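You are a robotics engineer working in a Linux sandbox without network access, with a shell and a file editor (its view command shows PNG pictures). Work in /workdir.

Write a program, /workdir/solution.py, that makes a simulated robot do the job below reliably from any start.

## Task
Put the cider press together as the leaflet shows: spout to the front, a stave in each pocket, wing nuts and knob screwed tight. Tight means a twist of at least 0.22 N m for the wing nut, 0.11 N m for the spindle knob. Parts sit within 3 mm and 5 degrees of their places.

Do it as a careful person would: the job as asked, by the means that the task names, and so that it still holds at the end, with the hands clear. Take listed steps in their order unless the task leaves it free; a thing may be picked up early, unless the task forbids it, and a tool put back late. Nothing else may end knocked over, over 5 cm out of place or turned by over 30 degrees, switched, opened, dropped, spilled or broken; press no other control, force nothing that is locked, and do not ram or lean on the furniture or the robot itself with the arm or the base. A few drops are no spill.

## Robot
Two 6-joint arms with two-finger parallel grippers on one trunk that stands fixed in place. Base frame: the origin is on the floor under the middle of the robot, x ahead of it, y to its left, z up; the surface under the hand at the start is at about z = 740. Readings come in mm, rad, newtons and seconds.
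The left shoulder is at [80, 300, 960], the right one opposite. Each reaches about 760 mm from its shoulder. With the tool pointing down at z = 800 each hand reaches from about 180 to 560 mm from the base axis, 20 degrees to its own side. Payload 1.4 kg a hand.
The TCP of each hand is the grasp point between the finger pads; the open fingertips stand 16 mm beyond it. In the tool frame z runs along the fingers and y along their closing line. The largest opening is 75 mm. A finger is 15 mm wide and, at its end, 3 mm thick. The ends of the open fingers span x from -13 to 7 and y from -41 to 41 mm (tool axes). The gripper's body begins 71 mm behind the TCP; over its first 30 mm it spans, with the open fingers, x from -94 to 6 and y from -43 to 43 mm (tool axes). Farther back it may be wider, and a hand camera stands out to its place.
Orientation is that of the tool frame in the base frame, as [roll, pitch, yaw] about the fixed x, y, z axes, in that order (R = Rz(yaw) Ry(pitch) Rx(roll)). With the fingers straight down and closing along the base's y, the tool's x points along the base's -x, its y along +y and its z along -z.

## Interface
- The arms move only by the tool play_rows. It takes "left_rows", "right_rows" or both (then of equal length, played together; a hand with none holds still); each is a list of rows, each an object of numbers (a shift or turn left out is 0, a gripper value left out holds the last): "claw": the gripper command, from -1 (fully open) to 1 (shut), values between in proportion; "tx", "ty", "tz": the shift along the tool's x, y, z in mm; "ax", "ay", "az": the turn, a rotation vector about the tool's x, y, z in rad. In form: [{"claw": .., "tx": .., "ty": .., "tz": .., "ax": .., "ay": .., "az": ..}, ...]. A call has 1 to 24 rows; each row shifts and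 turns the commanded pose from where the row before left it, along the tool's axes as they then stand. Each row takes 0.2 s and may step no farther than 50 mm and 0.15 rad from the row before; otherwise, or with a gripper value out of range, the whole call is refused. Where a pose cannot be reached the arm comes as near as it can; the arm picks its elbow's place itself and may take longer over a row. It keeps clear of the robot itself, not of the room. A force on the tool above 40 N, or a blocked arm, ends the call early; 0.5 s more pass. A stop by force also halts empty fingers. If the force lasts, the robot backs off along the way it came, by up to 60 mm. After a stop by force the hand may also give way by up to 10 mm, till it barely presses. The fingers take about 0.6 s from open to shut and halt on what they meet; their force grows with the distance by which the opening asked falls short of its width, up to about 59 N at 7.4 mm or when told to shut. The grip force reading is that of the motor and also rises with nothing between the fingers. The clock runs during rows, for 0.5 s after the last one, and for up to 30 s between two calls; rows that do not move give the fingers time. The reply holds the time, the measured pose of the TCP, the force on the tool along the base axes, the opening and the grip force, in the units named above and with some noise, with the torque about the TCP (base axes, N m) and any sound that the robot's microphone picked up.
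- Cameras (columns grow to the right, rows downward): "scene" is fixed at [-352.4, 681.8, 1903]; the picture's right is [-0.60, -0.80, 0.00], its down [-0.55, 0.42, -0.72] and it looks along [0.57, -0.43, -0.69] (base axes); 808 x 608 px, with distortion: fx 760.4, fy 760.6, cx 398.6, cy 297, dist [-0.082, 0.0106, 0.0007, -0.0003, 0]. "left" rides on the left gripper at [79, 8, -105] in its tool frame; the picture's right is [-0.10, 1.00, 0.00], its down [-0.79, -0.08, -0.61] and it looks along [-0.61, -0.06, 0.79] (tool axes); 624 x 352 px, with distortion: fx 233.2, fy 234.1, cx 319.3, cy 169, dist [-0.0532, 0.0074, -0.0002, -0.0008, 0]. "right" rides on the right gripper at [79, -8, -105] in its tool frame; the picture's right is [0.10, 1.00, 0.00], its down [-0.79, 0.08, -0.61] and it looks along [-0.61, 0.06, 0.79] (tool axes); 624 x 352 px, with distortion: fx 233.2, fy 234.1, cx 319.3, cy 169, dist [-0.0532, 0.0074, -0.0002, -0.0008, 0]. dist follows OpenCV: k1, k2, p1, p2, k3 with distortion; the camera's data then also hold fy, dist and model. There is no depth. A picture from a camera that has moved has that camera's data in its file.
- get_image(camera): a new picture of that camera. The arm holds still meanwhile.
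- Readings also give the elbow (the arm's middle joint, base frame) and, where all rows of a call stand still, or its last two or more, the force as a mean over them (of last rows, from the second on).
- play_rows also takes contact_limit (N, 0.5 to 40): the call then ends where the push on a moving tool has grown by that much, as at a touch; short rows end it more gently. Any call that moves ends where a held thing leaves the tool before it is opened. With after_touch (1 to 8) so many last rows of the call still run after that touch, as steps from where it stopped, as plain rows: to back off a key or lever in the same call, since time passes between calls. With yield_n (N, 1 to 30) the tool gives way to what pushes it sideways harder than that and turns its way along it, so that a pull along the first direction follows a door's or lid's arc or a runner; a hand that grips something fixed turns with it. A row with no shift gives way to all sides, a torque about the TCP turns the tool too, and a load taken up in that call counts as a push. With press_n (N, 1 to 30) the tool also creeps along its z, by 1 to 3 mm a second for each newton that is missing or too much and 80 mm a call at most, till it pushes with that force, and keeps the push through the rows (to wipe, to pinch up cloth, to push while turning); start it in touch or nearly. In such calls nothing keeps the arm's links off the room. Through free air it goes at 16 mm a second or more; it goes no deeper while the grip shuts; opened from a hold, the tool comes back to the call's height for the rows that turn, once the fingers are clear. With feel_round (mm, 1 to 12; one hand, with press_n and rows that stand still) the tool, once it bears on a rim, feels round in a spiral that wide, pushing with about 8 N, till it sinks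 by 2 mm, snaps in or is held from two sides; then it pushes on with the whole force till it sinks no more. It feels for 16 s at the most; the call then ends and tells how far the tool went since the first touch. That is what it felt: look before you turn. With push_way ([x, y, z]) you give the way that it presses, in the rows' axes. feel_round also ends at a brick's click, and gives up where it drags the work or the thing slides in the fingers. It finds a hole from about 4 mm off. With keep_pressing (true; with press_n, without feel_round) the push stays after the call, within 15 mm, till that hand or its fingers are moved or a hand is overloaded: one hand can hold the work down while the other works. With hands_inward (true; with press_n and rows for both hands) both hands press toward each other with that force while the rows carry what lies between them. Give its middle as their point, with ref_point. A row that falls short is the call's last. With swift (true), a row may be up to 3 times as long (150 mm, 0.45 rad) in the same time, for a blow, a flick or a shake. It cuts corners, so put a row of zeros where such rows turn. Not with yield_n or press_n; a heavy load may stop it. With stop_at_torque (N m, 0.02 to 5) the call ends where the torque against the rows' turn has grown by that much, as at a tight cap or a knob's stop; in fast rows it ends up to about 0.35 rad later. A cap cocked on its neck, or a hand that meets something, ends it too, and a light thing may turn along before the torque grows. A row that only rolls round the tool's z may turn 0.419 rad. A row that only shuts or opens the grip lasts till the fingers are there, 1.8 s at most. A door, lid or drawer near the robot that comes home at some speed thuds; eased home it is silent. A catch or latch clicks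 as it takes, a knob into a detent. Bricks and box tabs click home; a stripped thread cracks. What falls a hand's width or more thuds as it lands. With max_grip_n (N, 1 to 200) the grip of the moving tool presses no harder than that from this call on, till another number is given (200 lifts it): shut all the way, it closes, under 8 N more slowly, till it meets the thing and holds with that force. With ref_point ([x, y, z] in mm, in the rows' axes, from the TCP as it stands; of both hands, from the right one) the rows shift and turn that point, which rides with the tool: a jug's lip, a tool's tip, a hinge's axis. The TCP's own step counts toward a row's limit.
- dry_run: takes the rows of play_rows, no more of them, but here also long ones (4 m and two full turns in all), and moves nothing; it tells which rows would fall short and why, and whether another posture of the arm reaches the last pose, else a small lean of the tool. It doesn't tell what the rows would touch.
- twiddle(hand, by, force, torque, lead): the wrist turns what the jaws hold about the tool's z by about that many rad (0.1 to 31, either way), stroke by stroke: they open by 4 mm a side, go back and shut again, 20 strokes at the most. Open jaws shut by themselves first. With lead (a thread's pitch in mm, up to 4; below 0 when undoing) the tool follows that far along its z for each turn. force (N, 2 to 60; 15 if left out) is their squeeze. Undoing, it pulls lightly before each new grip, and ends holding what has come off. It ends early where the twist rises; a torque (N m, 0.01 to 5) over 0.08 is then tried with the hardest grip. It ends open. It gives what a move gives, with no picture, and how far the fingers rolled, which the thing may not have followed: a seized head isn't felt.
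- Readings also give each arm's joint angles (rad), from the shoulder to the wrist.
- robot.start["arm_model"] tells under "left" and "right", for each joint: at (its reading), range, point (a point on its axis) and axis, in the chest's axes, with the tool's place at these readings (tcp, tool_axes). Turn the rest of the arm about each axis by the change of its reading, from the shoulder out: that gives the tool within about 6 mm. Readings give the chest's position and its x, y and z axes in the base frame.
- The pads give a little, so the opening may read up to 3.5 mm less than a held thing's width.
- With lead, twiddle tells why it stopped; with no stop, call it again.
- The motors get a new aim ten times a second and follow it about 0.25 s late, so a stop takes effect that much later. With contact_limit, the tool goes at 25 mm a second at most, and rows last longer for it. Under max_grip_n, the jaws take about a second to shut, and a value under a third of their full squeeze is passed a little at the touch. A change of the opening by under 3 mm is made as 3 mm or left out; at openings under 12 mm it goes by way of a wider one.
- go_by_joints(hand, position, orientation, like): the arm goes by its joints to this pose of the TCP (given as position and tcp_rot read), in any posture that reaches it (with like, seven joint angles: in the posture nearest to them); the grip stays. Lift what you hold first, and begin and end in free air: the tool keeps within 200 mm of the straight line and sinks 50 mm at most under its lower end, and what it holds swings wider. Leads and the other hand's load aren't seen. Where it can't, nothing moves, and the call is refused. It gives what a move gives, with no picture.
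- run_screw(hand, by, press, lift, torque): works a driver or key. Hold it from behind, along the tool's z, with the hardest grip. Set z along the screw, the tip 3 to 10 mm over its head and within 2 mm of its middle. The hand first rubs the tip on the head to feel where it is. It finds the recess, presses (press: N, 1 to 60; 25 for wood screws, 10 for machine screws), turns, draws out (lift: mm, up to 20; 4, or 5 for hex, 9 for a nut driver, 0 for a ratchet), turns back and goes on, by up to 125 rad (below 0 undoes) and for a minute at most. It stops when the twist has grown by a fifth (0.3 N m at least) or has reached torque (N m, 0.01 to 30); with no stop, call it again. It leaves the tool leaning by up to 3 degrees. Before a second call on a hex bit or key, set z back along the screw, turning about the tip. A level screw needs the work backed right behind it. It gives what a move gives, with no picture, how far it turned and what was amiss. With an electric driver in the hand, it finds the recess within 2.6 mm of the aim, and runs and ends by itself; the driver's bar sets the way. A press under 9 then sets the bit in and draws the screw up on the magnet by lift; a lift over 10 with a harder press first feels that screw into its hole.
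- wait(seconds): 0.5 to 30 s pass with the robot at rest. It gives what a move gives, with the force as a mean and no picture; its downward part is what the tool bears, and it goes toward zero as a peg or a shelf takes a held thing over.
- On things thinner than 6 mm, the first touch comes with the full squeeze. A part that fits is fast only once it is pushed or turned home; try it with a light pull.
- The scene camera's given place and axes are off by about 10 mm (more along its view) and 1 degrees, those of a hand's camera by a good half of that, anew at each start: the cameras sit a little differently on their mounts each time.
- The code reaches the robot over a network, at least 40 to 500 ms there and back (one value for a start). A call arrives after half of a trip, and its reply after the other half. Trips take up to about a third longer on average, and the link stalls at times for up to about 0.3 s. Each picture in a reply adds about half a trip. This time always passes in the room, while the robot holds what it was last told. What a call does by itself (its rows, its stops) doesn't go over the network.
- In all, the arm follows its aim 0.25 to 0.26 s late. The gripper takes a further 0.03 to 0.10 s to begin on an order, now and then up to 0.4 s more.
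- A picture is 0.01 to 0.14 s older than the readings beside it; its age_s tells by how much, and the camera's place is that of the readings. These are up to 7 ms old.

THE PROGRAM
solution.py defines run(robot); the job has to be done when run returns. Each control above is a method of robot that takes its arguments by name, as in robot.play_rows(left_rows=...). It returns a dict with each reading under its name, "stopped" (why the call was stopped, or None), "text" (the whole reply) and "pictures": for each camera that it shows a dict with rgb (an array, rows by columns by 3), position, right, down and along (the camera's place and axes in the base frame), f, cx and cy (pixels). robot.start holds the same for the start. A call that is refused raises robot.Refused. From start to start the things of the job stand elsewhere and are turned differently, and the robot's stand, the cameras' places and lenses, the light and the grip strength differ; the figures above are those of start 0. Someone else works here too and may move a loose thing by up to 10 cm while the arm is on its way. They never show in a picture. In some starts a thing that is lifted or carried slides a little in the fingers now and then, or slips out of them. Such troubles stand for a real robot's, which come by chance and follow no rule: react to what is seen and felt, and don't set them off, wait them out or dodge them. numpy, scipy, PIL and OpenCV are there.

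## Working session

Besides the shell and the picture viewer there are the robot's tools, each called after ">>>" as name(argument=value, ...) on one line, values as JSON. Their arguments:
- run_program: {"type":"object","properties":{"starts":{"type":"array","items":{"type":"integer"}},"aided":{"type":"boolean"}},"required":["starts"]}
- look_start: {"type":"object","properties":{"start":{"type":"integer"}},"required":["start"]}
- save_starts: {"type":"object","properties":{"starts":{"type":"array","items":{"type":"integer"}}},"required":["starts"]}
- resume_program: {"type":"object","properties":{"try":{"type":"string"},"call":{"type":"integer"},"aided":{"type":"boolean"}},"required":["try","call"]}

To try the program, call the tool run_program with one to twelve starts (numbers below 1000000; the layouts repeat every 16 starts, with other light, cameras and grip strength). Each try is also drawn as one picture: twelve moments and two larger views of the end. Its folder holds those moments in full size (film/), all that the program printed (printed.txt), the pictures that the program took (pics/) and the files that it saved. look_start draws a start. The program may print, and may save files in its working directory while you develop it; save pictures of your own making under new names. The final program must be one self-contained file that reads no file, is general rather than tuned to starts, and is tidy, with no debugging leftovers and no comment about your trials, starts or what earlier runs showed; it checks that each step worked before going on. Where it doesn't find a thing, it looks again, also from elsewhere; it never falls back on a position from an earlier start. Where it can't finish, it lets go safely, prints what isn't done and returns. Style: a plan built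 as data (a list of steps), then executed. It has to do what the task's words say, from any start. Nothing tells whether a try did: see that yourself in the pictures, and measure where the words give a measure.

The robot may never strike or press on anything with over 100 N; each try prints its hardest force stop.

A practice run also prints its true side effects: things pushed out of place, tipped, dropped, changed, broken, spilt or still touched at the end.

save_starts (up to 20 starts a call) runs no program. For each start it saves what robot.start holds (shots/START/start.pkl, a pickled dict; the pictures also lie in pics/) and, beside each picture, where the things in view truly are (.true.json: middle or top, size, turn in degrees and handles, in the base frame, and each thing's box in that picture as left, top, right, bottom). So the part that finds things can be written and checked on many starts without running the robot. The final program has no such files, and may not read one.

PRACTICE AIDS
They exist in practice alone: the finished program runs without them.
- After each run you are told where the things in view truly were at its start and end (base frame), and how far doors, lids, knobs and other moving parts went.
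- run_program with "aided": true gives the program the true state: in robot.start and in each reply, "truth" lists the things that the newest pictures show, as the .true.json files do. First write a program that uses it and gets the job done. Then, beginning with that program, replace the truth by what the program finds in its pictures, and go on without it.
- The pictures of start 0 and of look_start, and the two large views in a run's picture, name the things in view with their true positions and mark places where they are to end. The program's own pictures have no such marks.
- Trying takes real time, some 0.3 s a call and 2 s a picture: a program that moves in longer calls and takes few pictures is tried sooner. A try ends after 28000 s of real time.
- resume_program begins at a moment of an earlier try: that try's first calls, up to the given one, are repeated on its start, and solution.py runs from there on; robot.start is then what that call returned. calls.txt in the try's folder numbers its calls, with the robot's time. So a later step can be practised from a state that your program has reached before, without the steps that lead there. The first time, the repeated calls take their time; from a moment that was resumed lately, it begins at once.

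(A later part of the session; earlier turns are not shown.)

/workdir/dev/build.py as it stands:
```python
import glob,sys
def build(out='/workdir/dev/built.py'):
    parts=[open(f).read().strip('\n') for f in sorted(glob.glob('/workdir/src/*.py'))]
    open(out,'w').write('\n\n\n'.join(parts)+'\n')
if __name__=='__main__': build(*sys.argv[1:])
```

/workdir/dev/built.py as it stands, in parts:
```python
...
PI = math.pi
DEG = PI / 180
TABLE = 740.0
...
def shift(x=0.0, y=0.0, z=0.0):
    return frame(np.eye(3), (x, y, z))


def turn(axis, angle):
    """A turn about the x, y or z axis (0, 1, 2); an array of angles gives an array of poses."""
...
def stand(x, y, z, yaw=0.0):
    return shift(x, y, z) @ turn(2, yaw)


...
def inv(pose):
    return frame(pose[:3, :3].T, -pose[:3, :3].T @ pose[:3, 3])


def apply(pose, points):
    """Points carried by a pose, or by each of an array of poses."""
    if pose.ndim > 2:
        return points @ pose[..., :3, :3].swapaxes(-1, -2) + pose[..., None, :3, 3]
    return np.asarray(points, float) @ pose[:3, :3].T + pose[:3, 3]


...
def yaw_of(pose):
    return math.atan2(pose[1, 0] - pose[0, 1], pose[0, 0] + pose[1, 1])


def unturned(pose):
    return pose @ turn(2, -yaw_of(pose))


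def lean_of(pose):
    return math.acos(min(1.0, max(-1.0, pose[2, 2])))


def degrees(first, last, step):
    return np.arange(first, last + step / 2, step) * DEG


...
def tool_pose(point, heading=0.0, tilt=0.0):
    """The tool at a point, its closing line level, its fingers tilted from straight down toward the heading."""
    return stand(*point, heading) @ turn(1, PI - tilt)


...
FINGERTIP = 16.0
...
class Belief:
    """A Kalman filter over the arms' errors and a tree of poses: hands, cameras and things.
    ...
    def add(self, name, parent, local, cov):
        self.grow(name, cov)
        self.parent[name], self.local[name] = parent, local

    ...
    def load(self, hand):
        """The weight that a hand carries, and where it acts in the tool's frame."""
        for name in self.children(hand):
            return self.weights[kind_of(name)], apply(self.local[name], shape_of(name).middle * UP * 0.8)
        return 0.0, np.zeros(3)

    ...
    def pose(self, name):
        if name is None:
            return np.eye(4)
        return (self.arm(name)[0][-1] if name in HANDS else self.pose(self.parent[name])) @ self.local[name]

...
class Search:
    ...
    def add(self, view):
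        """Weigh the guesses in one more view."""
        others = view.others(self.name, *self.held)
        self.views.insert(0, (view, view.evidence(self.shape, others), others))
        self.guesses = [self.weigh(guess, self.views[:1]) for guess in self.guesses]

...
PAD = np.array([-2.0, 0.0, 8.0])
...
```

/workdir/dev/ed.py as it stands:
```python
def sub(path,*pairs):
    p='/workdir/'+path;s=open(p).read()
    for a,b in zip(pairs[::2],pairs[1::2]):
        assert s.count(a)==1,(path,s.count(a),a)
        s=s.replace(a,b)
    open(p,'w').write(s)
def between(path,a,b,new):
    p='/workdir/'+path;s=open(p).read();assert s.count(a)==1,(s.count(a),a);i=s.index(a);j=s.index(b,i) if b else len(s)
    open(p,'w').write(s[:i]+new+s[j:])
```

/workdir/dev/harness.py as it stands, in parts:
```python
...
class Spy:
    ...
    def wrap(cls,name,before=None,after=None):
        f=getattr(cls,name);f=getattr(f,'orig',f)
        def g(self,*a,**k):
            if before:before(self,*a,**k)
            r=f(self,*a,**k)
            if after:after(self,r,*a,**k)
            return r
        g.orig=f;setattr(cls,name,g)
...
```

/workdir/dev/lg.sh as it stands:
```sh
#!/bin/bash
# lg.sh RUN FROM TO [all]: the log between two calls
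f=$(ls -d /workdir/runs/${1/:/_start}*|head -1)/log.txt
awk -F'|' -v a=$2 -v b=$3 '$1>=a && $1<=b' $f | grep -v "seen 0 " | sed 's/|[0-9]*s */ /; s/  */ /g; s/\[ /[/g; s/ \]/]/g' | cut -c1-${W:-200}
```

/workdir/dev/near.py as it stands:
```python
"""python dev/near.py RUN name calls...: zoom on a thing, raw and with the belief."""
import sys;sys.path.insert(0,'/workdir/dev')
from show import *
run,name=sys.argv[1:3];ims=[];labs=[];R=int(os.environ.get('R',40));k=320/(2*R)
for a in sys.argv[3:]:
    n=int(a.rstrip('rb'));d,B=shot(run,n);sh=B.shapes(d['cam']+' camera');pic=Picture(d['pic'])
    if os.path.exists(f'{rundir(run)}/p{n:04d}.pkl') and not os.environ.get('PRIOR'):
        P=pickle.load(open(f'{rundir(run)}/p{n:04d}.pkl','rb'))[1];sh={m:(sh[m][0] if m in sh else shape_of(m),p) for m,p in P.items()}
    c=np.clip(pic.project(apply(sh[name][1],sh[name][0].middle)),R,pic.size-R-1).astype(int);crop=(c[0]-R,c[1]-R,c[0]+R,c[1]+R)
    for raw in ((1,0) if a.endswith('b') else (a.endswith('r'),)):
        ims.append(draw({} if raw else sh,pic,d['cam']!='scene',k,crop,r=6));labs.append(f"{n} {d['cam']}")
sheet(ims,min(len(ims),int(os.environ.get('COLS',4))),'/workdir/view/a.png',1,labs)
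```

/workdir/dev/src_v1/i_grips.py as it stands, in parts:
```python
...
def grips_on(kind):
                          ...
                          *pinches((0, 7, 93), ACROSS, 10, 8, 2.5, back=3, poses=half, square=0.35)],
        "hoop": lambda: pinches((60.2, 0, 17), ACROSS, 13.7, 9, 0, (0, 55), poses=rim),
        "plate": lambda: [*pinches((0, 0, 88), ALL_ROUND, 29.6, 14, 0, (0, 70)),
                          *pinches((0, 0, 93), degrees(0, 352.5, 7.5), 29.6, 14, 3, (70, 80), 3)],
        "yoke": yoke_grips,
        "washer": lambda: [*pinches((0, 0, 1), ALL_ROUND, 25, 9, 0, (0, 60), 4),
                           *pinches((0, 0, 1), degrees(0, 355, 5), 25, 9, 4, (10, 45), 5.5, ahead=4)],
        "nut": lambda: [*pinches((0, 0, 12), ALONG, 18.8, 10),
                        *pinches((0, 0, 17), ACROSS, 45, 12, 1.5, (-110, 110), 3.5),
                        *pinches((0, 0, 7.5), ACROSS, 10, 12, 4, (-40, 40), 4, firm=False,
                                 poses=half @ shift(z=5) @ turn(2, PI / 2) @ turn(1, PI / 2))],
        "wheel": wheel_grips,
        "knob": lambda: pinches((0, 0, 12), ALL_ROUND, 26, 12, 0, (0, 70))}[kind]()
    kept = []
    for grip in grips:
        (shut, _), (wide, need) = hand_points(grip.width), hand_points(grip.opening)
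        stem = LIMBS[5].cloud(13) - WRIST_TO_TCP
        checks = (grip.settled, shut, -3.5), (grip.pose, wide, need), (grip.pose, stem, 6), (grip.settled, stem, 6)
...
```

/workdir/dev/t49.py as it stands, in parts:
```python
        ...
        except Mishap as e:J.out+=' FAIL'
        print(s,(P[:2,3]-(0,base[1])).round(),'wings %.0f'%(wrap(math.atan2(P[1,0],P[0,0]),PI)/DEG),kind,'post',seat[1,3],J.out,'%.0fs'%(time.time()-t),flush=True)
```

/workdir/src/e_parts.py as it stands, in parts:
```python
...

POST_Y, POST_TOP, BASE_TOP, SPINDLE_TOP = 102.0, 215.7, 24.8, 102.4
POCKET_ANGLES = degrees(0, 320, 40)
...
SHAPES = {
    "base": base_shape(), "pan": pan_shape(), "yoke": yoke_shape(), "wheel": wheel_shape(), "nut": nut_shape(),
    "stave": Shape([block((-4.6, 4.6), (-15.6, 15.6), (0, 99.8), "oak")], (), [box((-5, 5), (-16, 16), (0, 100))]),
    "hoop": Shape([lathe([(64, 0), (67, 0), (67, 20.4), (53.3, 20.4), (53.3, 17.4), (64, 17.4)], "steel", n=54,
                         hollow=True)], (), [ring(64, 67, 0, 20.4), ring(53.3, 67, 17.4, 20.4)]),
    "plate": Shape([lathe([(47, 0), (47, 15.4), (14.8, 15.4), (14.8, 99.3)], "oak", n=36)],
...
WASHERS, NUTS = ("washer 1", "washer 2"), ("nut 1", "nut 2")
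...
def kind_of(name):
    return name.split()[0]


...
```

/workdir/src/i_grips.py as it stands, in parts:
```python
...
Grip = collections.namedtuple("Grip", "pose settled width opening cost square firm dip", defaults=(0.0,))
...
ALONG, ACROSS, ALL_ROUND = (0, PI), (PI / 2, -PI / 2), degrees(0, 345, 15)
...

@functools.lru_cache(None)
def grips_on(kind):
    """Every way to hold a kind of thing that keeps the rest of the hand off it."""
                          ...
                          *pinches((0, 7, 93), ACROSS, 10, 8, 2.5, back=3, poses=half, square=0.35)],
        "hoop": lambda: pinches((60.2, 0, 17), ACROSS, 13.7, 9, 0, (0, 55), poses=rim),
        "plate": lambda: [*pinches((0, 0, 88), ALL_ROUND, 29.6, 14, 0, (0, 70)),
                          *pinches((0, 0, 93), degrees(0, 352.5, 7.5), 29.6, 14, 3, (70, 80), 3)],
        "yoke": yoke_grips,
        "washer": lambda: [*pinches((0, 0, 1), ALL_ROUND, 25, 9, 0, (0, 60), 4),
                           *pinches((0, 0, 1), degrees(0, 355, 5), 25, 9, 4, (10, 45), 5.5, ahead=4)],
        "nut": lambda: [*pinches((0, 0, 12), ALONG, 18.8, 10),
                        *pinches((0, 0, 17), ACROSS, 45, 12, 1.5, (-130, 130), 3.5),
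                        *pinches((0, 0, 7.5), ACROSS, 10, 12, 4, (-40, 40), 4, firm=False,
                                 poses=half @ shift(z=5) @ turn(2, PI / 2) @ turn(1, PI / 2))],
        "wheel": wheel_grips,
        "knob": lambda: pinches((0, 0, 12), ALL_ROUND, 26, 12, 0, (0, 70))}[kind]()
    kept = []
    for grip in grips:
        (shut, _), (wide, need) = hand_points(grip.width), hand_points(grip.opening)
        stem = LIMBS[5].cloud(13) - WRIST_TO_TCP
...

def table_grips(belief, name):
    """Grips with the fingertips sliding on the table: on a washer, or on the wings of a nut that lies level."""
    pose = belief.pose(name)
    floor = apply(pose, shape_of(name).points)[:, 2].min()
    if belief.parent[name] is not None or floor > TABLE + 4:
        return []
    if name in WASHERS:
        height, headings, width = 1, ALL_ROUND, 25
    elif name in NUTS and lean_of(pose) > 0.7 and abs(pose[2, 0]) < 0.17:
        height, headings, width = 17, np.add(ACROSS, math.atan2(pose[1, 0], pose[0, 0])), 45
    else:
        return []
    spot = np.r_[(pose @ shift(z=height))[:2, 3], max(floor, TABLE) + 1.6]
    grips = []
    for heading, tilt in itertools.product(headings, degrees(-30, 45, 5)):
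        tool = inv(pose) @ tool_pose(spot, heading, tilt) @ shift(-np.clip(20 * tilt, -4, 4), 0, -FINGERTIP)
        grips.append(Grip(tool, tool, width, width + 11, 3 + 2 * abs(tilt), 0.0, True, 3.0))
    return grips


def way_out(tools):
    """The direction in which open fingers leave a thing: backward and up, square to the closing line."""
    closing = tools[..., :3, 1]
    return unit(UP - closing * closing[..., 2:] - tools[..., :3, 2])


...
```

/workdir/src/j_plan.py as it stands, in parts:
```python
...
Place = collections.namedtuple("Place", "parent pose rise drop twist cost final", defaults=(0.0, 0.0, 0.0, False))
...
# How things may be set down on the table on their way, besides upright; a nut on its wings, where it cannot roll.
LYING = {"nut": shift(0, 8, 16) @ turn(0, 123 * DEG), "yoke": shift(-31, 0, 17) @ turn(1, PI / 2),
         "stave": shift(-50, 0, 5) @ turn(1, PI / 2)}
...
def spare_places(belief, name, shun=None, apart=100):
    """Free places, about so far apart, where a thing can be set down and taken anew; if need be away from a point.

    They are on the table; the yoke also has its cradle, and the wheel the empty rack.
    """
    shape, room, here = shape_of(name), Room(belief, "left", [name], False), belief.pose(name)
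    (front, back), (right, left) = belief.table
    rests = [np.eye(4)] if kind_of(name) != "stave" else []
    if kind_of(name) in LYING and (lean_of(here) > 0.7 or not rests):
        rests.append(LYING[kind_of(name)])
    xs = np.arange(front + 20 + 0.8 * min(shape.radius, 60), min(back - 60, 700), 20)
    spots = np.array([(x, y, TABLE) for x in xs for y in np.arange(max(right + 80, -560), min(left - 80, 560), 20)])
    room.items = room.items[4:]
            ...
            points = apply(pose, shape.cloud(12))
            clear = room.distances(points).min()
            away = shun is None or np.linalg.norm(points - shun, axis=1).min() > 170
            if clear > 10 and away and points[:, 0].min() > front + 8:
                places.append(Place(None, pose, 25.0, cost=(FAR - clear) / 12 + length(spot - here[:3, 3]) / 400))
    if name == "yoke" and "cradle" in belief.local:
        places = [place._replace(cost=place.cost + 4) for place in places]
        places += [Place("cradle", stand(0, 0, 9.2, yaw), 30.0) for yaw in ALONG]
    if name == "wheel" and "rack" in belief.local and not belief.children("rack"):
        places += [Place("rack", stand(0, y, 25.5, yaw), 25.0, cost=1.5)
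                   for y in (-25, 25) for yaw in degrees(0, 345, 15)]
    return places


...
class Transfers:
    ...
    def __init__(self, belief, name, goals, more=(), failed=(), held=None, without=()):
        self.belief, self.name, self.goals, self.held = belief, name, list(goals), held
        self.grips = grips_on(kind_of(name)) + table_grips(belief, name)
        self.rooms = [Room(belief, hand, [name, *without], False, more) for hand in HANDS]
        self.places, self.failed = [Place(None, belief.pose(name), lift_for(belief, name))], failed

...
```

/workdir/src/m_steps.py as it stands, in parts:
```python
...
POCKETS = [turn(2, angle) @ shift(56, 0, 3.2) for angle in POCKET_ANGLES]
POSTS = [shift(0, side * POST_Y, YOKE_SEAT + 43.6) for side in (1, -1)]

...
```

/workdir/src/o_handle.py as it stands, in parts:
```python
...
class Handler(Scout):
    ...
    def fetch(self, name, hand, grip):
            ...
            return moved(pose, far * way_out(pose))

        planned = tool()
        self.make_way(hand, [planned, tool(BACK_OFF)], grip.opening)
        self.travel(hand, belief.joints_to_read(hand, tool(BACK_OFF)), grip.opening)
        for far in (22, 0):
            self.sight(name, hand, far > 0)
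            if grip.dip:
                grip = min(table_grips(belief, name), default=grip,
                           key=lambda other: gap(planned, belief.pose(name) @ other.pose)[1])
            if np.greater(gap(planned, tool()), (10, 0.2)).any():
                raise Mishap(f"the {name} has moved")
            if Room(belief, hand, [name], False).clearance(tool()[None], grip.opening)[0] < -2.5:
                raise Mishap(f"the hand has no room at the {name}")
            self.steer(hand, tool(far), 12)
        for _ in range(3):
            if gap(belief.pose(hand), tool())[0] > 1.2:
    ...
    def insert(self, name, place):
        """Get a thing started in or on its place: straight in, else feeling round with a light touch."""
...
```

```bash
cd /workdir; cat > /tmp/e4.py <<'E'
import sys;sys.path.insert(0,'dev')
from ed import *
sub('src/j_plan.py','shift(0, 8, 16) @ turn(0, 123 * DEG)','shift(0, 8, 13.4) @ turn(0, 123 * DEG)',
'self.grips = grips_on(kind_of(name)) + table_grips(belief, name)',
'self.grips = grips_on(kind_of(name)) + table_grips(kind_of(name), belief.pose(name))',
'''    They are on the table; the yoke also has its cradle, and the wheel the empty rack.
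''','''    They are on the table; the yoke also has its cradle, the wheel the empty rack, and a nut the top of the yoke.
''',
'''    if name == "wheel" and "rack"''','''    if name in NUTS and belief.parent.get("yoke") == "base" and shun is None:
        places += [Place("yoke", stand(0, y, YOKE_TOP, yaw), 25.0, cost=4) for y in (-48, 48) for yaw in ALL_ROUND[:12]]
    if name == "wheel" and "rack"''')
sub('src/e_parts.py','POST_Y, POST_TOP, BASE_TOP, SPINDLE_TOP = 102.0, 215.7, 24.8, 102.4','POST_Y, POST_TOP, BASE_TOP, YOKE_TOP, SPINDLE_TOP = 102.0, 215.7, 24.8, 43.6, 102.4')
sub('src/m_steps.py','YOKE_SEAT + 43.6','YOKE_SEAT + YOKE_TOP')
between('src/i_grips.py','def table_grips','def way_out','')
sub('src/i_grips.py','''@functools.lru_cache(None)
def grips_on(kind):''','''def table_grips(kind, pose):
    """Grips with the fingertips sliding on the table: on a washer, or on the wings of a nut that lies level."""
    floor = apply(pose, SHAPES[kind].points)[:, 2].min()
    if floor < TABLE + 4 and kind == "washer":
        height, headings, width = 1, ALL_ROUND, 25
    elif floor < TABLE + 4 and kind == "nut" and lean_of(pose) > 0.7 and abs(pose[2, 0]) < 0.17:
        height, headings, width = 17, np.add(ACROSS, math.atan2(pose[1, 0], pose[0, 0])), 45
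    else:
        return []
    spot, grips = np.r_[(pose @ shift(z=height))[:2, 3], max(floor, TABLE) + 1.6], []
    for heading, tilt in itertools.product(headings, degrees(-30, 40, 5)):
        tool = inv(pose) @ tool_pose(spot, heading, tilt) @ shift(-np.clip(20 * tilt, -4, 4), 0, -FINGERTIP)
        grips.append(Grip(tool, tool, width, width + 11, 3 + 2 * abs(tilt), 0.0, True, 3.0))
    return grips


@functools.lru_cache(None)
def grips_on(kind):''','(-130, 130), 3.5),','''(-110, 110), 3.5),
                        *table_grips("nut", shift(z=TABLE) @ LYING["nut"]),''')
sub('src/o_handle.py','min(table_grips(belief, name), default=grip,','min(table_grips(kind_of(name), belief.pose(name)), default=grip,')
E
python /tmp/e4.py; python dev/build.py; sed -i 's/^        if not p.final and lean_of(p.pose)>2.*//' dev/t49.py
ulimit -v 2500000; export OMP_NUM_THREADS=1; (timeout 400 python dev/t49.py 3 14 5 > /tmp/a.txt 2>&1 &); timeout 400 python dev/t49.py 2 7 4; sleep 20; cat /tmp/a.txt
```

```text
7 [ 305. -170.] wings 33 flat post -102.0  nu:rw45t0c4/90 1s
7 [ 303. -136.] wings 54 roll post 102.0  nu:rw10t2c45/38> nu:rw45t30c30/93>> nu:lw45t40c3 70s
7 [317. 118.] wings 48 roll- post -102.0  nu:lw10t18c25/33> nu:rw45t30c8/93 14s
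7 [304. 120.] wings -39 d post -102.0  nu:lw10t34c26> nu:rw45t30c8/93 14s
7 [ 347. -125.] wings 69 up post -102.0  FAIL 6s
7 [311.  84.] wings 36 flat post -102.0  nu:lw10t10c27/34> nu:rw45t30c8/93 11s
7 [ 348. -115.] wings 71 roll post -102.0  nu:lw10t12c29/43> nu:rw45t30c8/93 9s
7 [ 287. -142.] wings 41 roll- post -102.0  nu:rw10t2c24/38> nu:rw45t30c8/93 10s
7 [329. 149.] wings 1 d post 102.0  nu:lw45t0c50> nu:rw45t30c30/93>> nu:lw45t40c3 66s
7 [332.  89.] wings 68 up post 102.0  nu:lw45t25c4 1s
4 [363.  70.] wings 21 flat post -102.0  nu:rw45t0c4/90 0s
4 [363.  92.] wings -21 roll post -102.0  nu:rw10t8c23/34> nu:rw45t30c8/93 8s
4 [446.  66.] wings 67 roll- post 102.0  nu:rw10t28c24/34> nu:lw45t30c8/93 9s
4 [ 420. -183.] wings -48 d post -102.0  nu:rw45t15c27> nu:rw45t30c8/93 7s
4 [ 475. -187.] wings 41 up post -102.0  nu:rw45t40c3 0s
4 [ 376. -137.] wings -41 flat post 102.0  nu:rw45t55c18/35> nu:lw45t40c3 5s
4 [423. 172.] wings 17 roll post 102.0  nu:lw10t18c23/33> nu:lw45t30c8/93 7s
4 [ 472. -183.] wings 38 roll- post -102.0  nu:rw10t22c24/50> nu:rw45t30c8/93 8s
4 [498. 182.] wings 21 d post 102.0  nu:lw45t25c28> nu:lw45t30c8/93 7s
4 [445. 150.] wings -39 up post 102.0  nu:lw19t15c17> nu:lw45t40c3 5s
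14 [ 293. -160.] wings 30 flat post -102.0  nu:rw45t35c4/55 1s
14 [303. -65.] wings -10 roll post 102.0  nu:rw10t12c29/43> nu:lw45t30c11/93 13s
14 [ 304. -172.] wings 31 roll- post -102.0  nu:rw10t12c23/43> nu:rw45t30c8/93 15s
14 [306. 139.] wings -36 d post 102.0  nu:lw45t0c30> nu:lw45t30c11/93 14s
14 [289.  83.] wings 89 up post 102.0  nu:lw19t20c5 1s
14 [383. 189.] wings 45 flat post 102.0  nu:lw10t20c29/38> nu:lw45t30c11/93 15s
14 [346. 161.] wings -76 roll post 102.0  nu:lw10t2c44/38> nu:lw10t34c27> nu:lw45t30c11/93 31s
14 [273.  69.] wings 70 roll- post -102.0  nu:rw10t28c25/34> nu:rw45t30c8/93 14s
14 [300.  79.] wings -73 d post 102.0  nu:rw10t50c31> nu:lw45t30c11/93 11s
14 [ 333. -185.] wings 75 up post -102.0  nu:lw45t25c4 1s
5 [442. 121.] wings 45 flat post -102.0  nu:lw10t0c24/33> nu:lw45t25c7/98 11s
5 [408.  87.] wings 87 roll post -102.0  nu:lw10t8c23/34> nu:lw45t25c7/98 7s
5 [ 461. -100.] wings -7 roll- post -102.0  nu:lw10t12c25/43> nu:rw45t20c7/103 6s
5 [477. 101.] wings 26 d post 102.0  FAIL 4s
5 [456. 136.] wings 38 up post 102.0  nu:lw45t35c7 1s
5 [ 437. -123.] wings -34 flat post -102.0  nu:lw45t5c5/95 0s
5 [456.  81.] wings -25 roll post -102.0  nu:lw10t12c24/43> nu:rw45t20c7/103 6s
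5 [436. -94.] wings -58 roll- post 102.0  nu:rw10t18c24/33> nu:lw45t30c8/93 7s
5 [425. 124.] wings -43 d post 102.0  nu:lw10t34c26> nu:lw45t30c8/93 6s
5 [495. -83.] wings -84 up post 102.0  nu:lw45t40c3 1s
```

>>> resume_program(try="040_start103", call=656)

```text
start 103: the program ran to its end; ended at 2554 s after 533 calls; force stops 1, the hardest at 40 N; side effects: none; picture: runs/044_start103/film.png
truly, at the start (base frame, mm): juice pan middle [347.0, -266.0, 752.0], turned -104.0 degrees; oak stave middle [308.0, 471.0, 796.0], turned -88.0 degrees; oak stave middle [309.0, 437.0, 796.0], turned -88.0 degrees; oak stave middle [311.0, 403.0, 796.0], turned -88.0 degrees; oak stave middle [312.0, 369.0, 796.0], turned -88.0 degrees; oak stave middle [313.0, 335.0, 796.0], turned -88.0 degrees; oak stave middle [375.0, 456.0, 796.0], turned -88.0 degrees; oak stave middle [376.0, 422.0, 796.0], turned -88.0 degrees; oak stave middle [377.0, 388.0, 796.0], turned -88.0 degrees; oak stave middle [378.0, 354.0, 796.0], turned -88.0 degrees; basket hoop middle [518.0, 473.0, 750.0], turned 175.0 degrees; pressing plate middle [348.0, 632.0, 790.0], turned 144.0 degrees; press yoke middle [619.0, 162.0, 792.0], turned 31.0 degrees; post washer middle [320.0, 178.0, 755.0], turned -86.0 degrees; post washer middle [324.0, 126.0, 755.0], turned -86.0 degrees; hand wheel middle [556.0, -53.0, 746.0], turned -88.0 degrees
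truly, at the end (base frame, mm): juice pan middle [433.0, 150.0, 778.0], turned -90.0 degrees; oak stave middle [454.0, 96.0, 820.0], turned -80.0 degrees; oak stave middle [488.0, 114.0, 820.0], turned -39.0 degrees; oak stave middle [455.0, 205.0, 820.0], turned 80.0 degrees; oak stave middle [487.0, 186.0, 820.0], turned -139.0 degrees; oak stave middle [501.0, 150.0, 820.0], turned -178.0 degrees; oak stave middle [418.0, 101.0, 820.0], turned -119.0 degrees; oak stave middle [417.0, 198.0, 820.0], turned -59.0 degrees; oak stave middle [393.0, 131.0, 820.0], turned -159.0 degrees; oak stave middle [393.0, 168.0, 820.0], turned -19.0 degrees; basket hoop middle [447.0, 150.0, 863.0], turned 166.0 degrees; pressing plate middle [445.0, 152.0, 838.0], turned 146.0 degrees; press yoke middle [444.0, 150.0, 949.0], turned -90.0 degrees; post washer middle [445.0, 47.0, 943.0], turned -45.0 degrees; post washer middle [446.0, 252.0, 943.0], turned 165.0 degrees; hand wheel middle [444.0, 150.0, 984.0], turned -90.0 degrees
resumed /workdir/runs/040_start103/c0656.pkl step 16 off 0.4
nut: the fingers closed to 0.0 mm on the nut 2
nut: the fingers closed to 0.0 mm on the nut 2
nut: the fingers closed to 0.0 mm on the nut 2
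nut: the fingers closed to 0.0 mm on the nut 2
nut: the fingers closed to 2.8 mm on the nut 2
step 16 nut done: call 1016 (360 calls, 1658 s)
step 17 wheel done: call 1044 (28 calls, 132 s)
step 18 knob done: call 1188 (144 calls, 1249 s)
```

```bash
cd /workdir; W=150 dev/lg.sh 044:103 656 1016 | grep -E "FETCH|PUT|MISHAP|FIND|INSPECT|off nut|twist" | head -60
```

```text
656 FETCH nut 2 left w 10 tilt 6 at [297.5 262.1 749.4]
668 PUT nut 2 None [396.3 -64. 753.4] yaw -120 tilt 33 drop 0.0
675 off nut 2 [-3.5 -0.4 -0.3] [-1. -1.2 0.]
675 FETCH nut 2 right w 45 tilt 30 at [398.5 -61.2 753.3]
689 PUT nut 2 yoke [0. -48. 43.6] yaw 105 tilt 92 drop 0.0
697 off nut 2 [-2.4 0.1 0.6] [-0.3 0.9 1.3]
697 FETCH nut 2 left w 45 tilt 50 at [445.3 105.6 942.1]
709 PUT nut 2 base [0. 102. 213.1] yaw 135 tilt 50 drop 9
716 off nut 2 [-0.8 -1.5 7.2] [0.1 0.5 0.2]
717 off nut 2 [-1.9 -0.1 8.7] [0.1 0.6 0.1]
718 off nut 2 [-1.9 -0.4 8.7] [-0. 0.5 0.1]
726 off nut 2 [-1.3 -0.9 8.4] [-0.2 0.3 0.]
727 off nut 2 [-1.8 -0.8 6.6] [-0.1 0. 0.]
728 off nut 2 [-1.2 -0.1 7.7] [-0.2 0.5 0.]
736 off nut 2 [0.9 0.5 0.5] [1. -1.1 -43.8]
817 MISHAP the fingers closed to 0.0 mm on the nut 2
817 INSPECT nut 2
892 MISHAP the fingers closed to 0.0 mm on the nut 2
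892 INSPECT nut 2
922 MISHAP the fingers closed to 0.0 mm on the nut 2
922 INSPECT nut 2
952 MISHAP the fingers closed to 0.0 mm on the nut 2
952 INSPECT nut 2
981 MISHAP the fingers closed to 2.8 mm on the nut 2
981 INSPECT nut 2
999 twist 1.52 lag [0.3 1. -1.4 1.7 0.6 1.5]
1000 twist 1.87 lag [0.4 1.2 -1.6 1.9 1. 1.9]
1001 twist 1.54 lag [0.4 1.3 -1.6 1.5 1.2 -0.4]
1009 twist -0.01 lag [0. 0.2 -0.3 0.1 -0.1 1.5]
1010 twist 0.37 lag [-0.2 0.1 -0.1 -0.1 -0.3 2.5]
1011 twist 0.88 lag [-0.3 -0. 0.1 -0.4 -0.6 3.6]
1012 twist 1.70 lag [-0.4 -0.5 0.8 -1.1 -0.7 4.]
1016 FETCH wheel left w 7 tilt 35 at [558. -47.7 739.9]
```

```bash
cd /workdir; W=190 dev/lg.sh 044:103 736 830 | cut -c1-150
```

```text
736 L yoke ok sup 0.73 seen 435 sur 3 [-0.5 -0.5 0.4] [0. 0. 0.1]
736 L base ok sup 0.77 seen 26 sur 7 [0.5 0.7 -0.] [0. -0.1 0.1]
736 L nut 1 ok sup 0.63 seen 114 sur 7 [0.4 -0. -0.5] [0.1 0.2 0.1]
736 L nut 2 ok sup 0.69 seen 113 sur 2 [0.7 -0.3 -0.2] [1.9 -0.8 2.7]
736 off nut 2 [0.9 0.5 0.5] [1. -1.1 -43.8]
736 travel left
737 play 6 l [434. 251.4 1012.] F[-2. 0.3 -2.1] T[0.03, -0.04, 0.02] w57.3
738 L yoke ok sup 0.74 seen 456 sur 4 [-0.7 -0.3 0.2] [0. 0.1 0.1]
738 L base ok sup 0.73 seen 100 sur 3 [0.3 0.5 0.2] [0.1 -0.1 0.1]
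738 L hoop ok sup 0.68 seen 155 sur 8 [-0.1 0.6 0.] [-0. -0. 0.1]
738 L nut 2 ok sup 0.69 seen 125 sur 3 [0. -1.1 -0.5] [-1.8 0. -0.9]
739 play 4 l [441.2 252.9 979.9] F[0.4 -0.2 2.1] T[0.04, 0.04, 0.0] w57.3
740 L yoke ok sup 0.73 seen 501 sur 3 [-0.4 -0.2 0.] [0.1 -0. 0.1]
740 L base ok sup 0.71 seen 144 sur 4 [0.6 0.5 0.1] [0.1 -0.1 -0.]
740 L nut 2 ok sup 0.65 seen 142 sur 2 [0.3 0.5 0.3] [0.4 0.2 -0.8]
741 play 13 l [447. 241.6 979.7] F[-4.6 2.6 -2.1] T[-0.06, 0.02, -0.08] w57.3
742 play 1 l [446.6 242.1 978.8] F[-2.5 1.6 -1.5] T[-0.01, -0.09, 0.02] w57.3
743 play 1 l [448.3 241.2 980.8] F[1.3 -0.9 -0.8] T[-0.03, 0.04, 0.0] w57.3
744 play 1 l [446.4 239.3 987.7] F[0. 0.7 1.9] T[-0.08, 0.06, -0.03] w0.0
745 play 1 l [447.5 238.5 984.4] F[5.1 -1.9 1.8] T[-0.09, 0.08, 0.04] w57.8
746 L yoke ok sup 0.69 seen 269 sur 22 [0.6 1.6 -1.6] [0.3 -0.5 0.]
746 L base NO sup 0.00 seen 4 sur 0
746 L rack ok sup 0.87 seen 173 sur 5 [-0.9 0.4 1.1] [0.1 0.2 0.1]
746 L nut 2 ok sup 0.68 seen 105 sur 3 [-0.1 -0.8 0.3] [-0.9 0.7 0.2]
747 play 1 l [448.6 241.3 979.5] F[5. -2.1 2.7] T[-0.11, 0.06, 0.08] w57.8
748 play 1 l [448.7 241.8 979.8] F[-0.3 -0.3 -0.8] T[-0.04, 0.02, -0.01] w57.8
749 play 1 l [448.6 242.2 980.4] F[-1. 0.9 -0.4] T[0.01, 0.0, 0.02] w57.8
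750 play 1 l [444.1 241.4 980.5] F[-0.4 -1. -0.2] T[0.0, 0.03, 0.0] w16.3
751 play 24 {'stop_at_torque': 0.22} l [447.2 257.3 977.6] F[-3.6 0.4 0.2] T[0.04, 0.04, 0.05] w16.3
752 play 1 {'stop_at_torque': 0.22} l [447.8 256.3 977.3] F[-3.6 0. -0.4] T[-0.02, 0.05, 0.05] w16.3
753 play 1 l [451.1 255.5 977.1] F[-0.7 0.4 0.3] T[-0.01, 0.04, -0.01] w57.8
754 L base ok sup 0.67 seen 73 sur 6 [-0.6 1.1 -1.1] [0.1 -0. -0.]
754 L yoke ok sup 0.64 seen 271 sur 8 [-0.4 -0.4 0.8] [0.1 -0.2 -0.1]
754 L nut 2 ok sup 0.56 seen 112 sur 3 [-0.1 -0.2 -0.4] [-1.1 -0.1 15.9]
755 play 24 l [449.1 242.9 981.2] F[0.6 0. 0.] T[0.02, -0.02, -0.04] w57.8
756 play 1 l [449.4 242.5 980.8] F[1.6 -0.3 -1.] T[0.02, -0.03, -0.02] w57.8
757 play 1 l [449.7 242.2 982.2] F[3.4 -1. 1.1] T[0.01, 0.0, -0.06] w57.8
758 play 1 l [449.4 241.8 980.3] F[-1.5 0.4 -1.4] T[0.03, -0.05, -0.01] w57.8
759 play 1 l [444.1 242.2 980.3] F[-0.5 0.4 -0.5] T[-0.01, 0.03, -0.01] w16.4
760 play 24 {'stop_at_torque': 0.22} l [446.9 254.2 977.6] F[-4.2 -0.6 -0.8] T[-0.09, -0.08, 0.08] w16.4
761 play 1 {'stop_at_torque': 0.22} l [447.2 254.1 976.7] F[-1.3 1. 0.2] T[-0.1, -0.09, 0.05] w16.4
762 play 1 l [452.5 253.7 976.1] F[0.8 -0.4 0.] T[0.04, 0.01, -0.02] w58.0
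763 L base ok sup 0.66 seen 76 sur 4 [-0.2 0.8 -0.8] [0. -0.1 0.]
763 L yoke ok sup 0.66 seen 272 sur 8 [-0.2 -0.7 0.7] [0.2 -0.2 -0.]
763 L nut 2 ok sup 0.59 seen 113 sur 1 [0.2 0.1 -0.1] [0.6 -0.4 5.]
764 play 24 l [449.3 242.3 980.] F[-3.6 1.3 -0.7] T[-0.02, 0.0, 0.0] w58.0
765 play 1 l [449.7 241.8 980.] F[-1.4 1.3 -1.2] T[0.01, -0.04, -0.02] w58.0
766 play 1 l [449. 241.6 979.7] F[1.8 -0.4 0.3] T[0.03, 0.0, 0.0] w58.0
767 play 1 l [448.1 241.6 978.5] F[-1.4 1.5 0.6] T[0.04, 0.0, 0.03] w58.0
768 play 1 l [444.2 241.3 977.6] F[1.3 -1. 2.2] T[-0.02, 0.05, 0.04] w16.4
769 play 24 {'stop_at_torque': 0.22} l [446.9 254.1 975.] F[-7.4 -0.5 0.3] T[-0.06, -0.26, 0.06] w16.4
770 play 1 {'stop_at_torque': 0.22} l [447. 254. 974.6] F[-6.2 0.3 0.5] T[-0.08, -0.13, 0.09] w16.4
771 play 1 l [450.6 253.9 976.1] F[-7.5 0.2 -2.2] T[0.06, -0.06, -0.08] w58.2
772 L base ok sup 0.66 seen 70 sur 12 [-2.4 0.7 -1.1] [0.1 0.2 -0.1]
772 L yoke ok sup 0.66 seen 277 sur 17 [-0.8 -1.2 0.6] [0.2 -0.2 -0.2]
772 L nut 2 ok sup 0.58 seen 113 sur 0 [0. -0.1 0.1] [-0.1 -0. 5.2]
773 play 24 l [450.3 241.5 978.8] F[-3.9 1.8 -1.4] T[-0.05, 0.01, -0.05] w58.2
774 play 1 l [451. 242.6 977.9] F[-4.2 0.9 -2.6] T[0.0, 0.0, -0.04] w58.2
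775 play 1 l [450.1 241.5 978.7] F[1. -0.3 1.2] T[0.0, -0.03, -0.03] w58.2
776 play 1 l [450.3 240.6 979.] F[3.9 -0.5 1.8] T[0.01, 0.01, 0.0] w58.2
777 play 1 l [444. 241.4 978.3] F[0.4 -0.4 0.2] T[0.01, 0.1, -0.02] w16.4
778 play 24 {'stop_at_torque': 0.22} l [447.2 254.4 975.3] F[-6.5 -0.2 0.6] T[-0.04, -0.08, 0.08] w16.4
779 play 1 {'stop_at_torque': 0.22} l [447.4 254.7 974.9] F[-6.4 -1. -0.6] T[0.01, -0.06, 0.09] w16.4
780 play 1 l [449.8 253.5 975.3] F[-0.5 0.1 -0.2] T[0.05, 0.02, 0.06] w58.0
781 L base ok sup 0.64 seen 75 sur 3 [-0.1 0.3 -0.2] [0.1 -0.1 0.]
781 L yoke ok sup 0.63 seen 277 sur 6 [-0.3 -0.6 0.5] [0.1 -0.2 -0.1]
781 L nut 2 ok sup 0.60 seen 110 sur 0 [-0. -0.1 0.] [0.4 -0.2 2.5]
782 play 24 l [449.8 239.8 978.9] F[3.9 -1.7 1.9] T[0.05, -0.01, -0.05] w58.0
783 play 1 l [449.7 240.4 978.2] F[-4.5 1.9 -2.2] T[0.0, -0.02, -0.01] w58.0
784 play 1 l [449.8 240.3 978.3] F[6.3 -2.6 2.3] T[-0.01, 0.08, -0.02] w58.0
785 play 1 l [449.4 240.7 977.9] F[0.4 0.4 -0.4] T[0.0, -0.04, 0.03] w58.0
786 play 1 l [444.1 241.1 978.2] F[-2.1 0.4 0.5] T[-0.02, 0.03, -0.02] w16.4
787 play 24 {'stop_at_torque': 0.22} l [447. 254.2 975.1] F[-6.1 -0.8 -0.9] T[-0.01, -0.07, 0.09] w16.4
788 play 1 {'stop_at_torque': 0.22} l [447.2 254.2 974.7] F[-4.3 0.3 0.3] T[-0.04, -0.01, 0.06] w16.4
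789 play 1 l [450.8 253.1 974.4] F[-2.4 0.3 -0.7] T[-0.09, -0.03, 0.0] w57.8
790 L base ok sup 0.65 seen 71 sur 6 [-1. 1. -0.9] [0.2 0. -0.1]
790 L yoke ok sup 0.67 seen 278 sur 12 [-0.6 -0.8 0.3] [0.2 -0.2 -0.2]
790 L nut 2 ok sup 0.59 seen 111 sur 0 [-0. -0. 0.1] [-0.4 0.1 4.5]
791 play 24 l [449.7 241.1 978.7] F[-3.3 1.3 -1.9] T[-0.02, 0.0, -0.05] w57.8
792 play 1 l [451. 241. 977.8] F[-2.4 0.6 -0.8] T[-0.01, 0.01, -0.01] w57.8
793 play 1 l [449.2 240.3 976.6] F[2.5 -0.1 1.2] T[0.04, 0.05, -0.03] w57.8
794 play 1 l [448.2 239.8 976.6] F[0.1 -0.3 -0.7] T[-0.02, 0.0, 0.02] w57.8
795 play 1 l [446.9 237.9 980.] F[-6.2 2.8 -1.8] T[-0.08, -0.04, 0.03] w0.0
796 play 1 l [447.2 238.9 980.2] F[-1. 0.3 -0.4] T[-0.01, 0.01, 0.0] w57.6
797 L yoke ok sup 0.67 seen 314 sur 8 [-0.2 0.7 -1.2] [0.2 -0.1 0.2]
797 L base NO sup 0.00 seen 4 sur 0
797 L rack ok sup 0.87 seen 171 sur 5 [-1.3 -0.2 0.5] [0. 0.2 0.1]
797 L nut 2 ok sup 0.63 seen 105 sur 2 [0. 0.3 0.] [0.9 -0.9 -5.3]
798 play 1 l [447.4 240.4 974.6] F[-5.8 1. -2.6] T[0.07, -0.08, 0.03] w57.6
799 play 1 l [448.7 241.7 976.5] F[0.1 -0.8 0.7] T[0.04, 0.03, 0.0] w57.6
800 play 1 l [448.7 241.7 976.5] F[1. -0.3 1.2] T[0.03, 0.01, -0.01] w57.6
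801 play 1 l [444.2 242.1 977.7] F[1.8 -0.2 0.7] T[-0.02, 0.04, -0.03] w16.4
802 play 24 {'stop_at_torque': 0.22} l [447.2 255.1 974.4] F[-6.7 -0.3 -0.4] T[-0.02, -0.09, 0.07] w16.4
803 play 1 {'stop_at_torque': 0.22} l [447.3 254.6 974.] F[-4.6 -0.4 -0.3] T[0.01, 0.11, 0.09] w16.4
804 play 1 l [452.4 254.2 974.1] F[-0.1 0.3 0.4] T[0.01, 0.01, -0.03] w57.9
805 L base ok sup 0.64 seen 75 sur 3 [-0.5 0.3 -0.8] [0.1 0. -0.1]
805 L yoke ok sup 0.65 seen 275 sur 13 [-0.3 -0.9 0.6] [0.1 -0.2 -0.1]
805 L nut 2 ok sup 0.61 seen 112 sur 1 [-0.1 0.2 0.] [0.5 -0.3 11.1]
806 play 24 l [449.8 242. 977.6] F[-0.6 -0.2 0.1] T[-0.02, 0.02, -0.07] w57.9
807 play 1 l [450.1 241.6 976.8] F[-6.3 3.1 -1.6] T[0.02, -0.02, -0.04] w57.9
808 play 1 l [449.3 240.9 977.4] F[-0.1 0.3 -0.4] T[0.01, -0.03, -0.02] w57.9
809 play 1 l [449. 239.6 977.4] F[-2.5 0.7 -1.8] T[-0.01, 0.01, -0.04] w57.9
810 play 1 l [443.8 236.6 979.4] F[-0.6 -0.8 2.4] T[-0.1, 0.03, -0.03] w2.8
811 play 1 l [447.9 236.9 978.6] F[0.3 -0.6 0.4] T[-0.04, 0.02, -0.01] w58.3
812 L yoke ok sup 0.67 seen 284 sur 14 [0.7 1.1 -0.6] [0. -0.4 0.2]
812 L base NO sup 0.00 seen 4 sur 0
812 L rack ok sup 0.86 seen 180 sur 6 [-1.3 0.3 1.] [0.1 0.2 0.2]
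812 L nut 2 ok sup 0.67 seen 93 sur 2 [0.1 -0.4 -0.3] [-1.1 0.4 -17.9]
813 play 1 l [448.9 239.6 978.1] F[-0.3 0.2 -0.1] T[-0.03, 0.03, 0.02] w58.3
814 play 1 l [449.2 240.4 977.6] F[0.9 -0.6 -0.2] T[-0.02, 0.01, 0.01] w58.3
815 play 1 l [448.9 244.1 977.1] F[-5.4 1.9 -3.1] T[0.03, -0.01, -0.05] w58.3
816 play 1 l [448.6 243.5 979.1] F[-0.3 0.3 0.1] T[-0.01, 0.05, 0.03] w0.0
817 play 1 l [450. 244.1 978.6] F[0.4 -0.5 0.1] T[0.01, -0.03, 0.02] w58.2
817 MISHAP the fingers closed to 0.0 mm on the nut 2
817 INSPECT nut 2
818 play 24 l [372.3 219.5 1008.2] F[2.1 0. 1.9] T[0.03, 0.08, 0.08] w75.0
819 play 7 l [360.4 218.6 1014.5] F[1.1 -0.2 1.2] T[-0.02, 0.04, 0.04] w75.0
820 L yoke ok sup 0.72 seen 361 sur 3 [-0.6 -0. 0.6] [-0. -0.1 0.]
820 L base ok sup 0.76 seen 45 sur 3 [-0.1 0.5 -0.3] [0.1 0. -0.]
820 L hoop ok sup 0.63 seen 144 sur 0 [0. 0. 0.1] [-0. -0. -0.]
820 L nut 2 ok sup 0.63 seen 113 sur 2 [0. 0.5 0.1] [0.7 -0.7 -1.6]
820 travel left
821 play 10 l [432.5 252.8 1009.4] F[-3.3 1.1 -1.2] T[0.0, -0.05, -0.04] w58.0
822 L yoke ok sup 0.73 seen 449 sur 4 [-0.3 -0.7 0.1] [-0. 0.1 0.2]
822 L base ok sup 0.67 seen 110 sur 2 [0.3 0.5 0.2] [0.1 -0.1 0.1]
822 L hoop ok sup 0.71 seen 185 sur 8 [-0.1 0.6 -0.] [0. -0. 0.1]
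822 L nut 2 ok sup 0.68 seen 122 sur 4 [-0.2 -0.2 -0.4] [-0.7 -0.5 2.6]
823 play 4 l [439.8 250.2 975.8] F[-0.3 0.3 0.1] T[-0.02, 0.05, 0.02] w58.0
824 L yoke ok sup 0.73 seen 497 sur 3 [-0.3 -0.5 0.1] [-0. 0.1 0.1]
824 L base ok sup 0.71 seen 152 sur 2 [0.4 0.2 -0.] [0. -0.1 0.]
824 L nut 2 ok sup 0.65 seen 133 sur 1 [0.1 0. -0.2] [-0.1 -0.5 1.3]
825 play 13 l [446.5 240.9 974.2] F[-5.4 1.8 -2.2] T[-0.02, -0.01, -0.02] w58.0
826 play 1 l [446.4 241.1 973.9] F[0.5 -0.4 0.2] T[0.02, -0.01, -0.03] w58.0
827 play 1 l [448.2 240.9 975.2] F[0.3 -0.2 -0.9] T[0.0, 0.05, 0.01] w58.0
828 play 1 l [444.3 241.6 975.1] F[-0.7 -0.2 0.1] T[0.01, 0.02, 0.0] w17.6
829 play 24 {'stop_at_torque': 0.22} l [447.1 257.6 972.5] F[-6.6 -0.7 -0.7] T[-0.03, -0.11, 0.08] w16.3
830 play 1 {'stop_at_torque': 0.22} l [447.8 257.2 972.] F[-4.7 -0.4 -0.1] T[-0.02, -0.06, 0.05] w16.3
```

```bash
cd /workdir; cat > dev/t57.py <<'E'
"""Askew and hand height at the looks of a screwing."""
import sys,glob,pickle;sys.path.insert(0,'dev')
from harness import *
run,name,hand,a,b=sys.argv[1:6];d=glob.glob('runs/%s_start%s'%tuple(run.split(':')))[0]
prev=None
for f in sorted(glob.glob(d+'/v*.pkl')):
    n=int(f[-8:-4])
    if not int(a)<=n<=int(b):continue
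    v=pickle.load(open(f,'rb'));B=Belief.__new__(Belief);B.__dict__.update(v['belief']);B.tools={}
    P=pickle.load(open(f.replace('/v','/p'),'rb'))[1]
    N=B.pose(name);T=B.pose(hand);ax=unturned(N);c=(inv(ax)@T)[:3,1];h=math.atan2(-c[0],c[1])
    w0=yaw_of(inv(ax)@N);w1=yaw_of(inv(ax)@P[name])
    pad=apply(inv(ax)@T,PAD)
    print(n,'heading %.0f askew believed %.0f seen %.0f'%(h/DEG,wrap(h-w0,PI)/DEG,wrap(h-w1,PI)/DEG),'wings %.0f'%(wrap(w1,PI)/DEG),'pad',turn(2,-h)[:3,:3]@pad,'tilt %.0f'%(math.acos(-T[2,2])/DEG),'q',(B.joints[hand]/DEG).round(),'z %.1f'%B.local[name][2,3])
E
OMP_NUM_THREADS=1 python dev/t57.py 044:103 "nut 2" left 738 1012; python dev/near.py 044:103 "nut 2" 746 797 812 754
```

```text
738 heading -10 askew believed 79 seen -20 wings 10 pad [-7.3 -1.4 46.5] tilt 30 q [-8.  3. 97. 47.  0.  4.] z 213.6
740 heading -10 askew believed 79 seen -21 wings 11 pad [ 0.2  1.2 14.7] tilt 30 q [ -7.   5. 103.  40.   0.   4.] z 213.4
746 heading 85 askew believed -6 seen -13 wings -82 pad [-3.1 -4.1 21.6] tilt 29 q [-16.  27.  70.  85. -30. -99.] z 213.4
754 heading -100 askew believed -6 seen -30 wings -70 pad [-1.1  3.5 17.1] tilt 30 q [ -1.  28.  70.  85.  28. 103.] z 213.0
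763 heading -100 askew believed -17 seen -29 wings -71 pad [ 0.6  5.2 17.1] tilt 30 q [ -1.  28.  70.  84.  28. 103.] z 211.9
772 heading -100 askew believed -17 seen -29 wings -71 pad [ 1.3  3.3 18. ] tilt 30 q [ -1.  28.  70.  85.  28. 103.] z 211.0
781 heading -100 askew believed -17 seen -26 wings -74 pad [ 0.9  2.6 17.9] tilt 30 q [ -1.  27.  71.  84.  28. 103.] z 210.3
790 heading -100 askew believed -16 seen -25 wings -75 pad [ 1.7  3.6 17.7] tilt 30 q [ -1.  28.  71.  84.  28. 103.] z 209.6
797 heading 85 askew believed -15 seen -17 wings -79 pad [-3.7 -3.2 21.2] tilt 30 q [ -16.   27.   71.   84.  -31. -100.] z 209.6
805 heading -100 askew believed -10 seen -27 wings -73 pad [ 0.7  5.1 18.1] tilt 30 q [ -1.  28.  71.  84.  28. 103.] z 208.9
812 heading 85 askew believed -16 seen -5 wings 90 pad [-5.  -4.1 20.2] tilt 29 q [ -16.   28.   71.   84.  -30. -100.] z 209.0
820 heading -39 askew believed 58 seen -66 wings 27 pad [-37.4 -80.5  54.1] tilt 61 q [ -2. -31. 138.  16.  31.  23.] z 208.9
822 heading -10 askew believed 89 seen -13 wings 3 pad [-9.3  0.1 48.6] tilt 30 q [-8.  3. 98. 47.  0.  4.] z 209.0
824 heading -10 askew believed 87 seen -15 wings 4 pad [-1.1 -0.6 15.2] tilt 30 q [ -8.   4. 104.  39.   0.   4.] z 208.8
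832 heading -100 askew believed 1 seen -28 wings -72 pad [-1.9  3.4 18.8] tilt 29 q [ -1.  28.  71.  84.  27. 103.] z 208.0
841 heading -100 askew believed -13 seen -30 wings -70 pad [-1.7  5.4 16.3] tilt 29 q [ -1.  28.  71.  84.  28. 103.] z 207.4
850 heading -100 askew believed -12 seen -32 wings -68 pad [ 1.   3.5 17. ] tilt 30 q [ -1.  28.  72.  84.  28. 103.] z 206.7
859 heading -100 askew believed -12 seen -34 wings -66 pad [ 2.2  6.6 19.3] tilt 30 q [ -1.  28.  72.  83.  28. 103.] z 206.1
868 heading -100 askew believed -13 seen -32 wings -68 pad [ 0.3  6.4 18.7] tilt 30 q [ -1.  28.  72.  83.  28. 103.] z 205.3
875 heading 85 askew believed -11 seen -15 wings -80 pad [-2.9 -9.2 20.6] tilt 30 q [ -16.   27.   72.   83.  -31. -100.] z 205.2
881 heading 85 askew believed -3 seen -13 wings -82 pad [-2.7 -6.4 20.3] tilt 30 q [ -16.   27.   72.   83.  -31. -100.] z 205.3
887 heading 85 askew believed -5 seen -11 wings -84 pad [-2.2 -4.9 18.9] tilt 30 q [ -16.   27.   72.   83.  -31. -100.] z 204.9
895 heading -19 askew believed 73 seen -26 wings 8 pad [-50.4   1.8  66.3] tilt 61 q [  2. -29. 136.  11.  17.  13.] z 205.1
897 heading -11 askew believed 88 seen -14 wings 4 pad [-8.   1.1 49.9] tilt 31 q [ -7.   2. 100.  45.   1.   5.] z 204.9
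899 heading -10 askew believed 88 seen -14 wings 4 pad [ 0.6  1.6 14.9] tilt 30 q [ -7.   5. 105.  38.   1.   4.] z 204.9
905 heading 85 askew believed 2 seen -5 wings 90 pad [-2.4 -5.4 22. ] tilt 29 q [-16.  27.  72.  83. -31. -99.] z 204.9
911 heading 85 askew believed 3 seen -5 wings 90 pad [-1.1 -8.1 20.9] tilt 30 q [ -16.   28.   72.   83.  -31. -100.] z 205.2
917 heading 85 askew believed 4 seen -6 wings -89 pad [-3.5 -4.9 19.4] tilt 29 q [ -16.   27.   72.   83.  -31. -100.] z 205.1
925 heading -19 askew believed 77 seen -31 wings 11 pad [-35.2 -77.6  57.7] tilt 61 q [-20. -30. 140.   6.  -1.   2.] z 205.2
927 heading -10 askew believed 85 seen -13 wings 3 pad [-6.2 -2.8 50.6] tilt 31 q [-8.  3. 99. 46.  0.  4.] z 205.1
929 heading -10 askew believed 88 seen -12 wings 3 pad [ 2.  -1.4 17.6] tilt 30 q [ -8.   5. 104.  39.  -0.   4.] z 205.0
935 heading 85 askew believed 2 seen -5 wings 90 pad [-1.4 -9.1 22.2] tilt 30 q [ -16.   27.   71.   83.  -31. -100.] z 204.9
941 heading 85 askew believed 4 seen -1 wings 86 pad [-1.5 -5.1 19.6] tilt 30 q [-16.  27.  73.  82. -31. -99.] z 205.2
947 heading 85 askew believed 6 seen -2 wings 87 pad [-1.5 -8.8 21.3] tilt 30 q [ -15.   27.   72.   82.  -31. -100.] z 205.2
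954 heading 0 askew believed -77 seen 16 wings -15 pad [-50.9  -3.   65.5] tilt 61 q [-16. -30. 137.  10. -14.  -6.] z 205.3
956 heading -10 askew believed -87 seen -6 wings -4 pad [-7.2  0.6 49.9] tilt 30 q [-7.  3. 99. 46.  1.  4.] z 205.0
958 heading -10 askew believed -86 seen -7 wings -3 pad [ 2.2  0.8 17.7] tilt 31 q [ -8.   5. 104.  38.   0.   4.] z 204.8
964 heading 85 askew believed 8 seen -1 wings 86 pad [-1.4 -6.3 20.2] tilt 30 q [ -16.   28.   72.   83.  -31. -100.] z 204.8
970 heading 85 askew believed 6 seen -0 wings 85 pad [-2.5 -5.4 18.9] tilt 29 q [-16.  27.  72.  83. -31. -99.] z 205.3
976 heading 85 askew believed 8 seen -3 wings 88 pad [-0.4 -8.3 21.7] tilt 30 q [ -16.   27.   72.   82.  -32. -100.] z 205.3
983 heading 1 askew believed -79 seen 8 wings -8 pad [-51.1   0.8  64.9] tilt 61 q [-15. -30. 138.  10. -15.  -6.] z 205.3
985 heading -10 askew believed 84 seen -12 wings 2 pad [-7.7 -2.1 49.6] tilt 31 q [-8.  3. 99. 46.  1.  4.] z 205.1
987 heading -10 askew believed 88 seen -13 wings 3 pad [ 3.3  1.6 17.2] tilt 31 q [ -7.   5. 104.  38.   0.   4.] z 205.0
993 heading 85 askew believed 1 seen -4 wings 89 pad [-2.7 -4.  17.5] tilt 30 q [ -16.   27.   73.   82.  -31. -100.] z 204.9
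1003 heading -62 askew believed 3 seen 23 wings -85 pad [ 0.2 -1.1 16.9] tilt 30 q [-2. 12. 94. 55. 24. 59.] z 204.6
```

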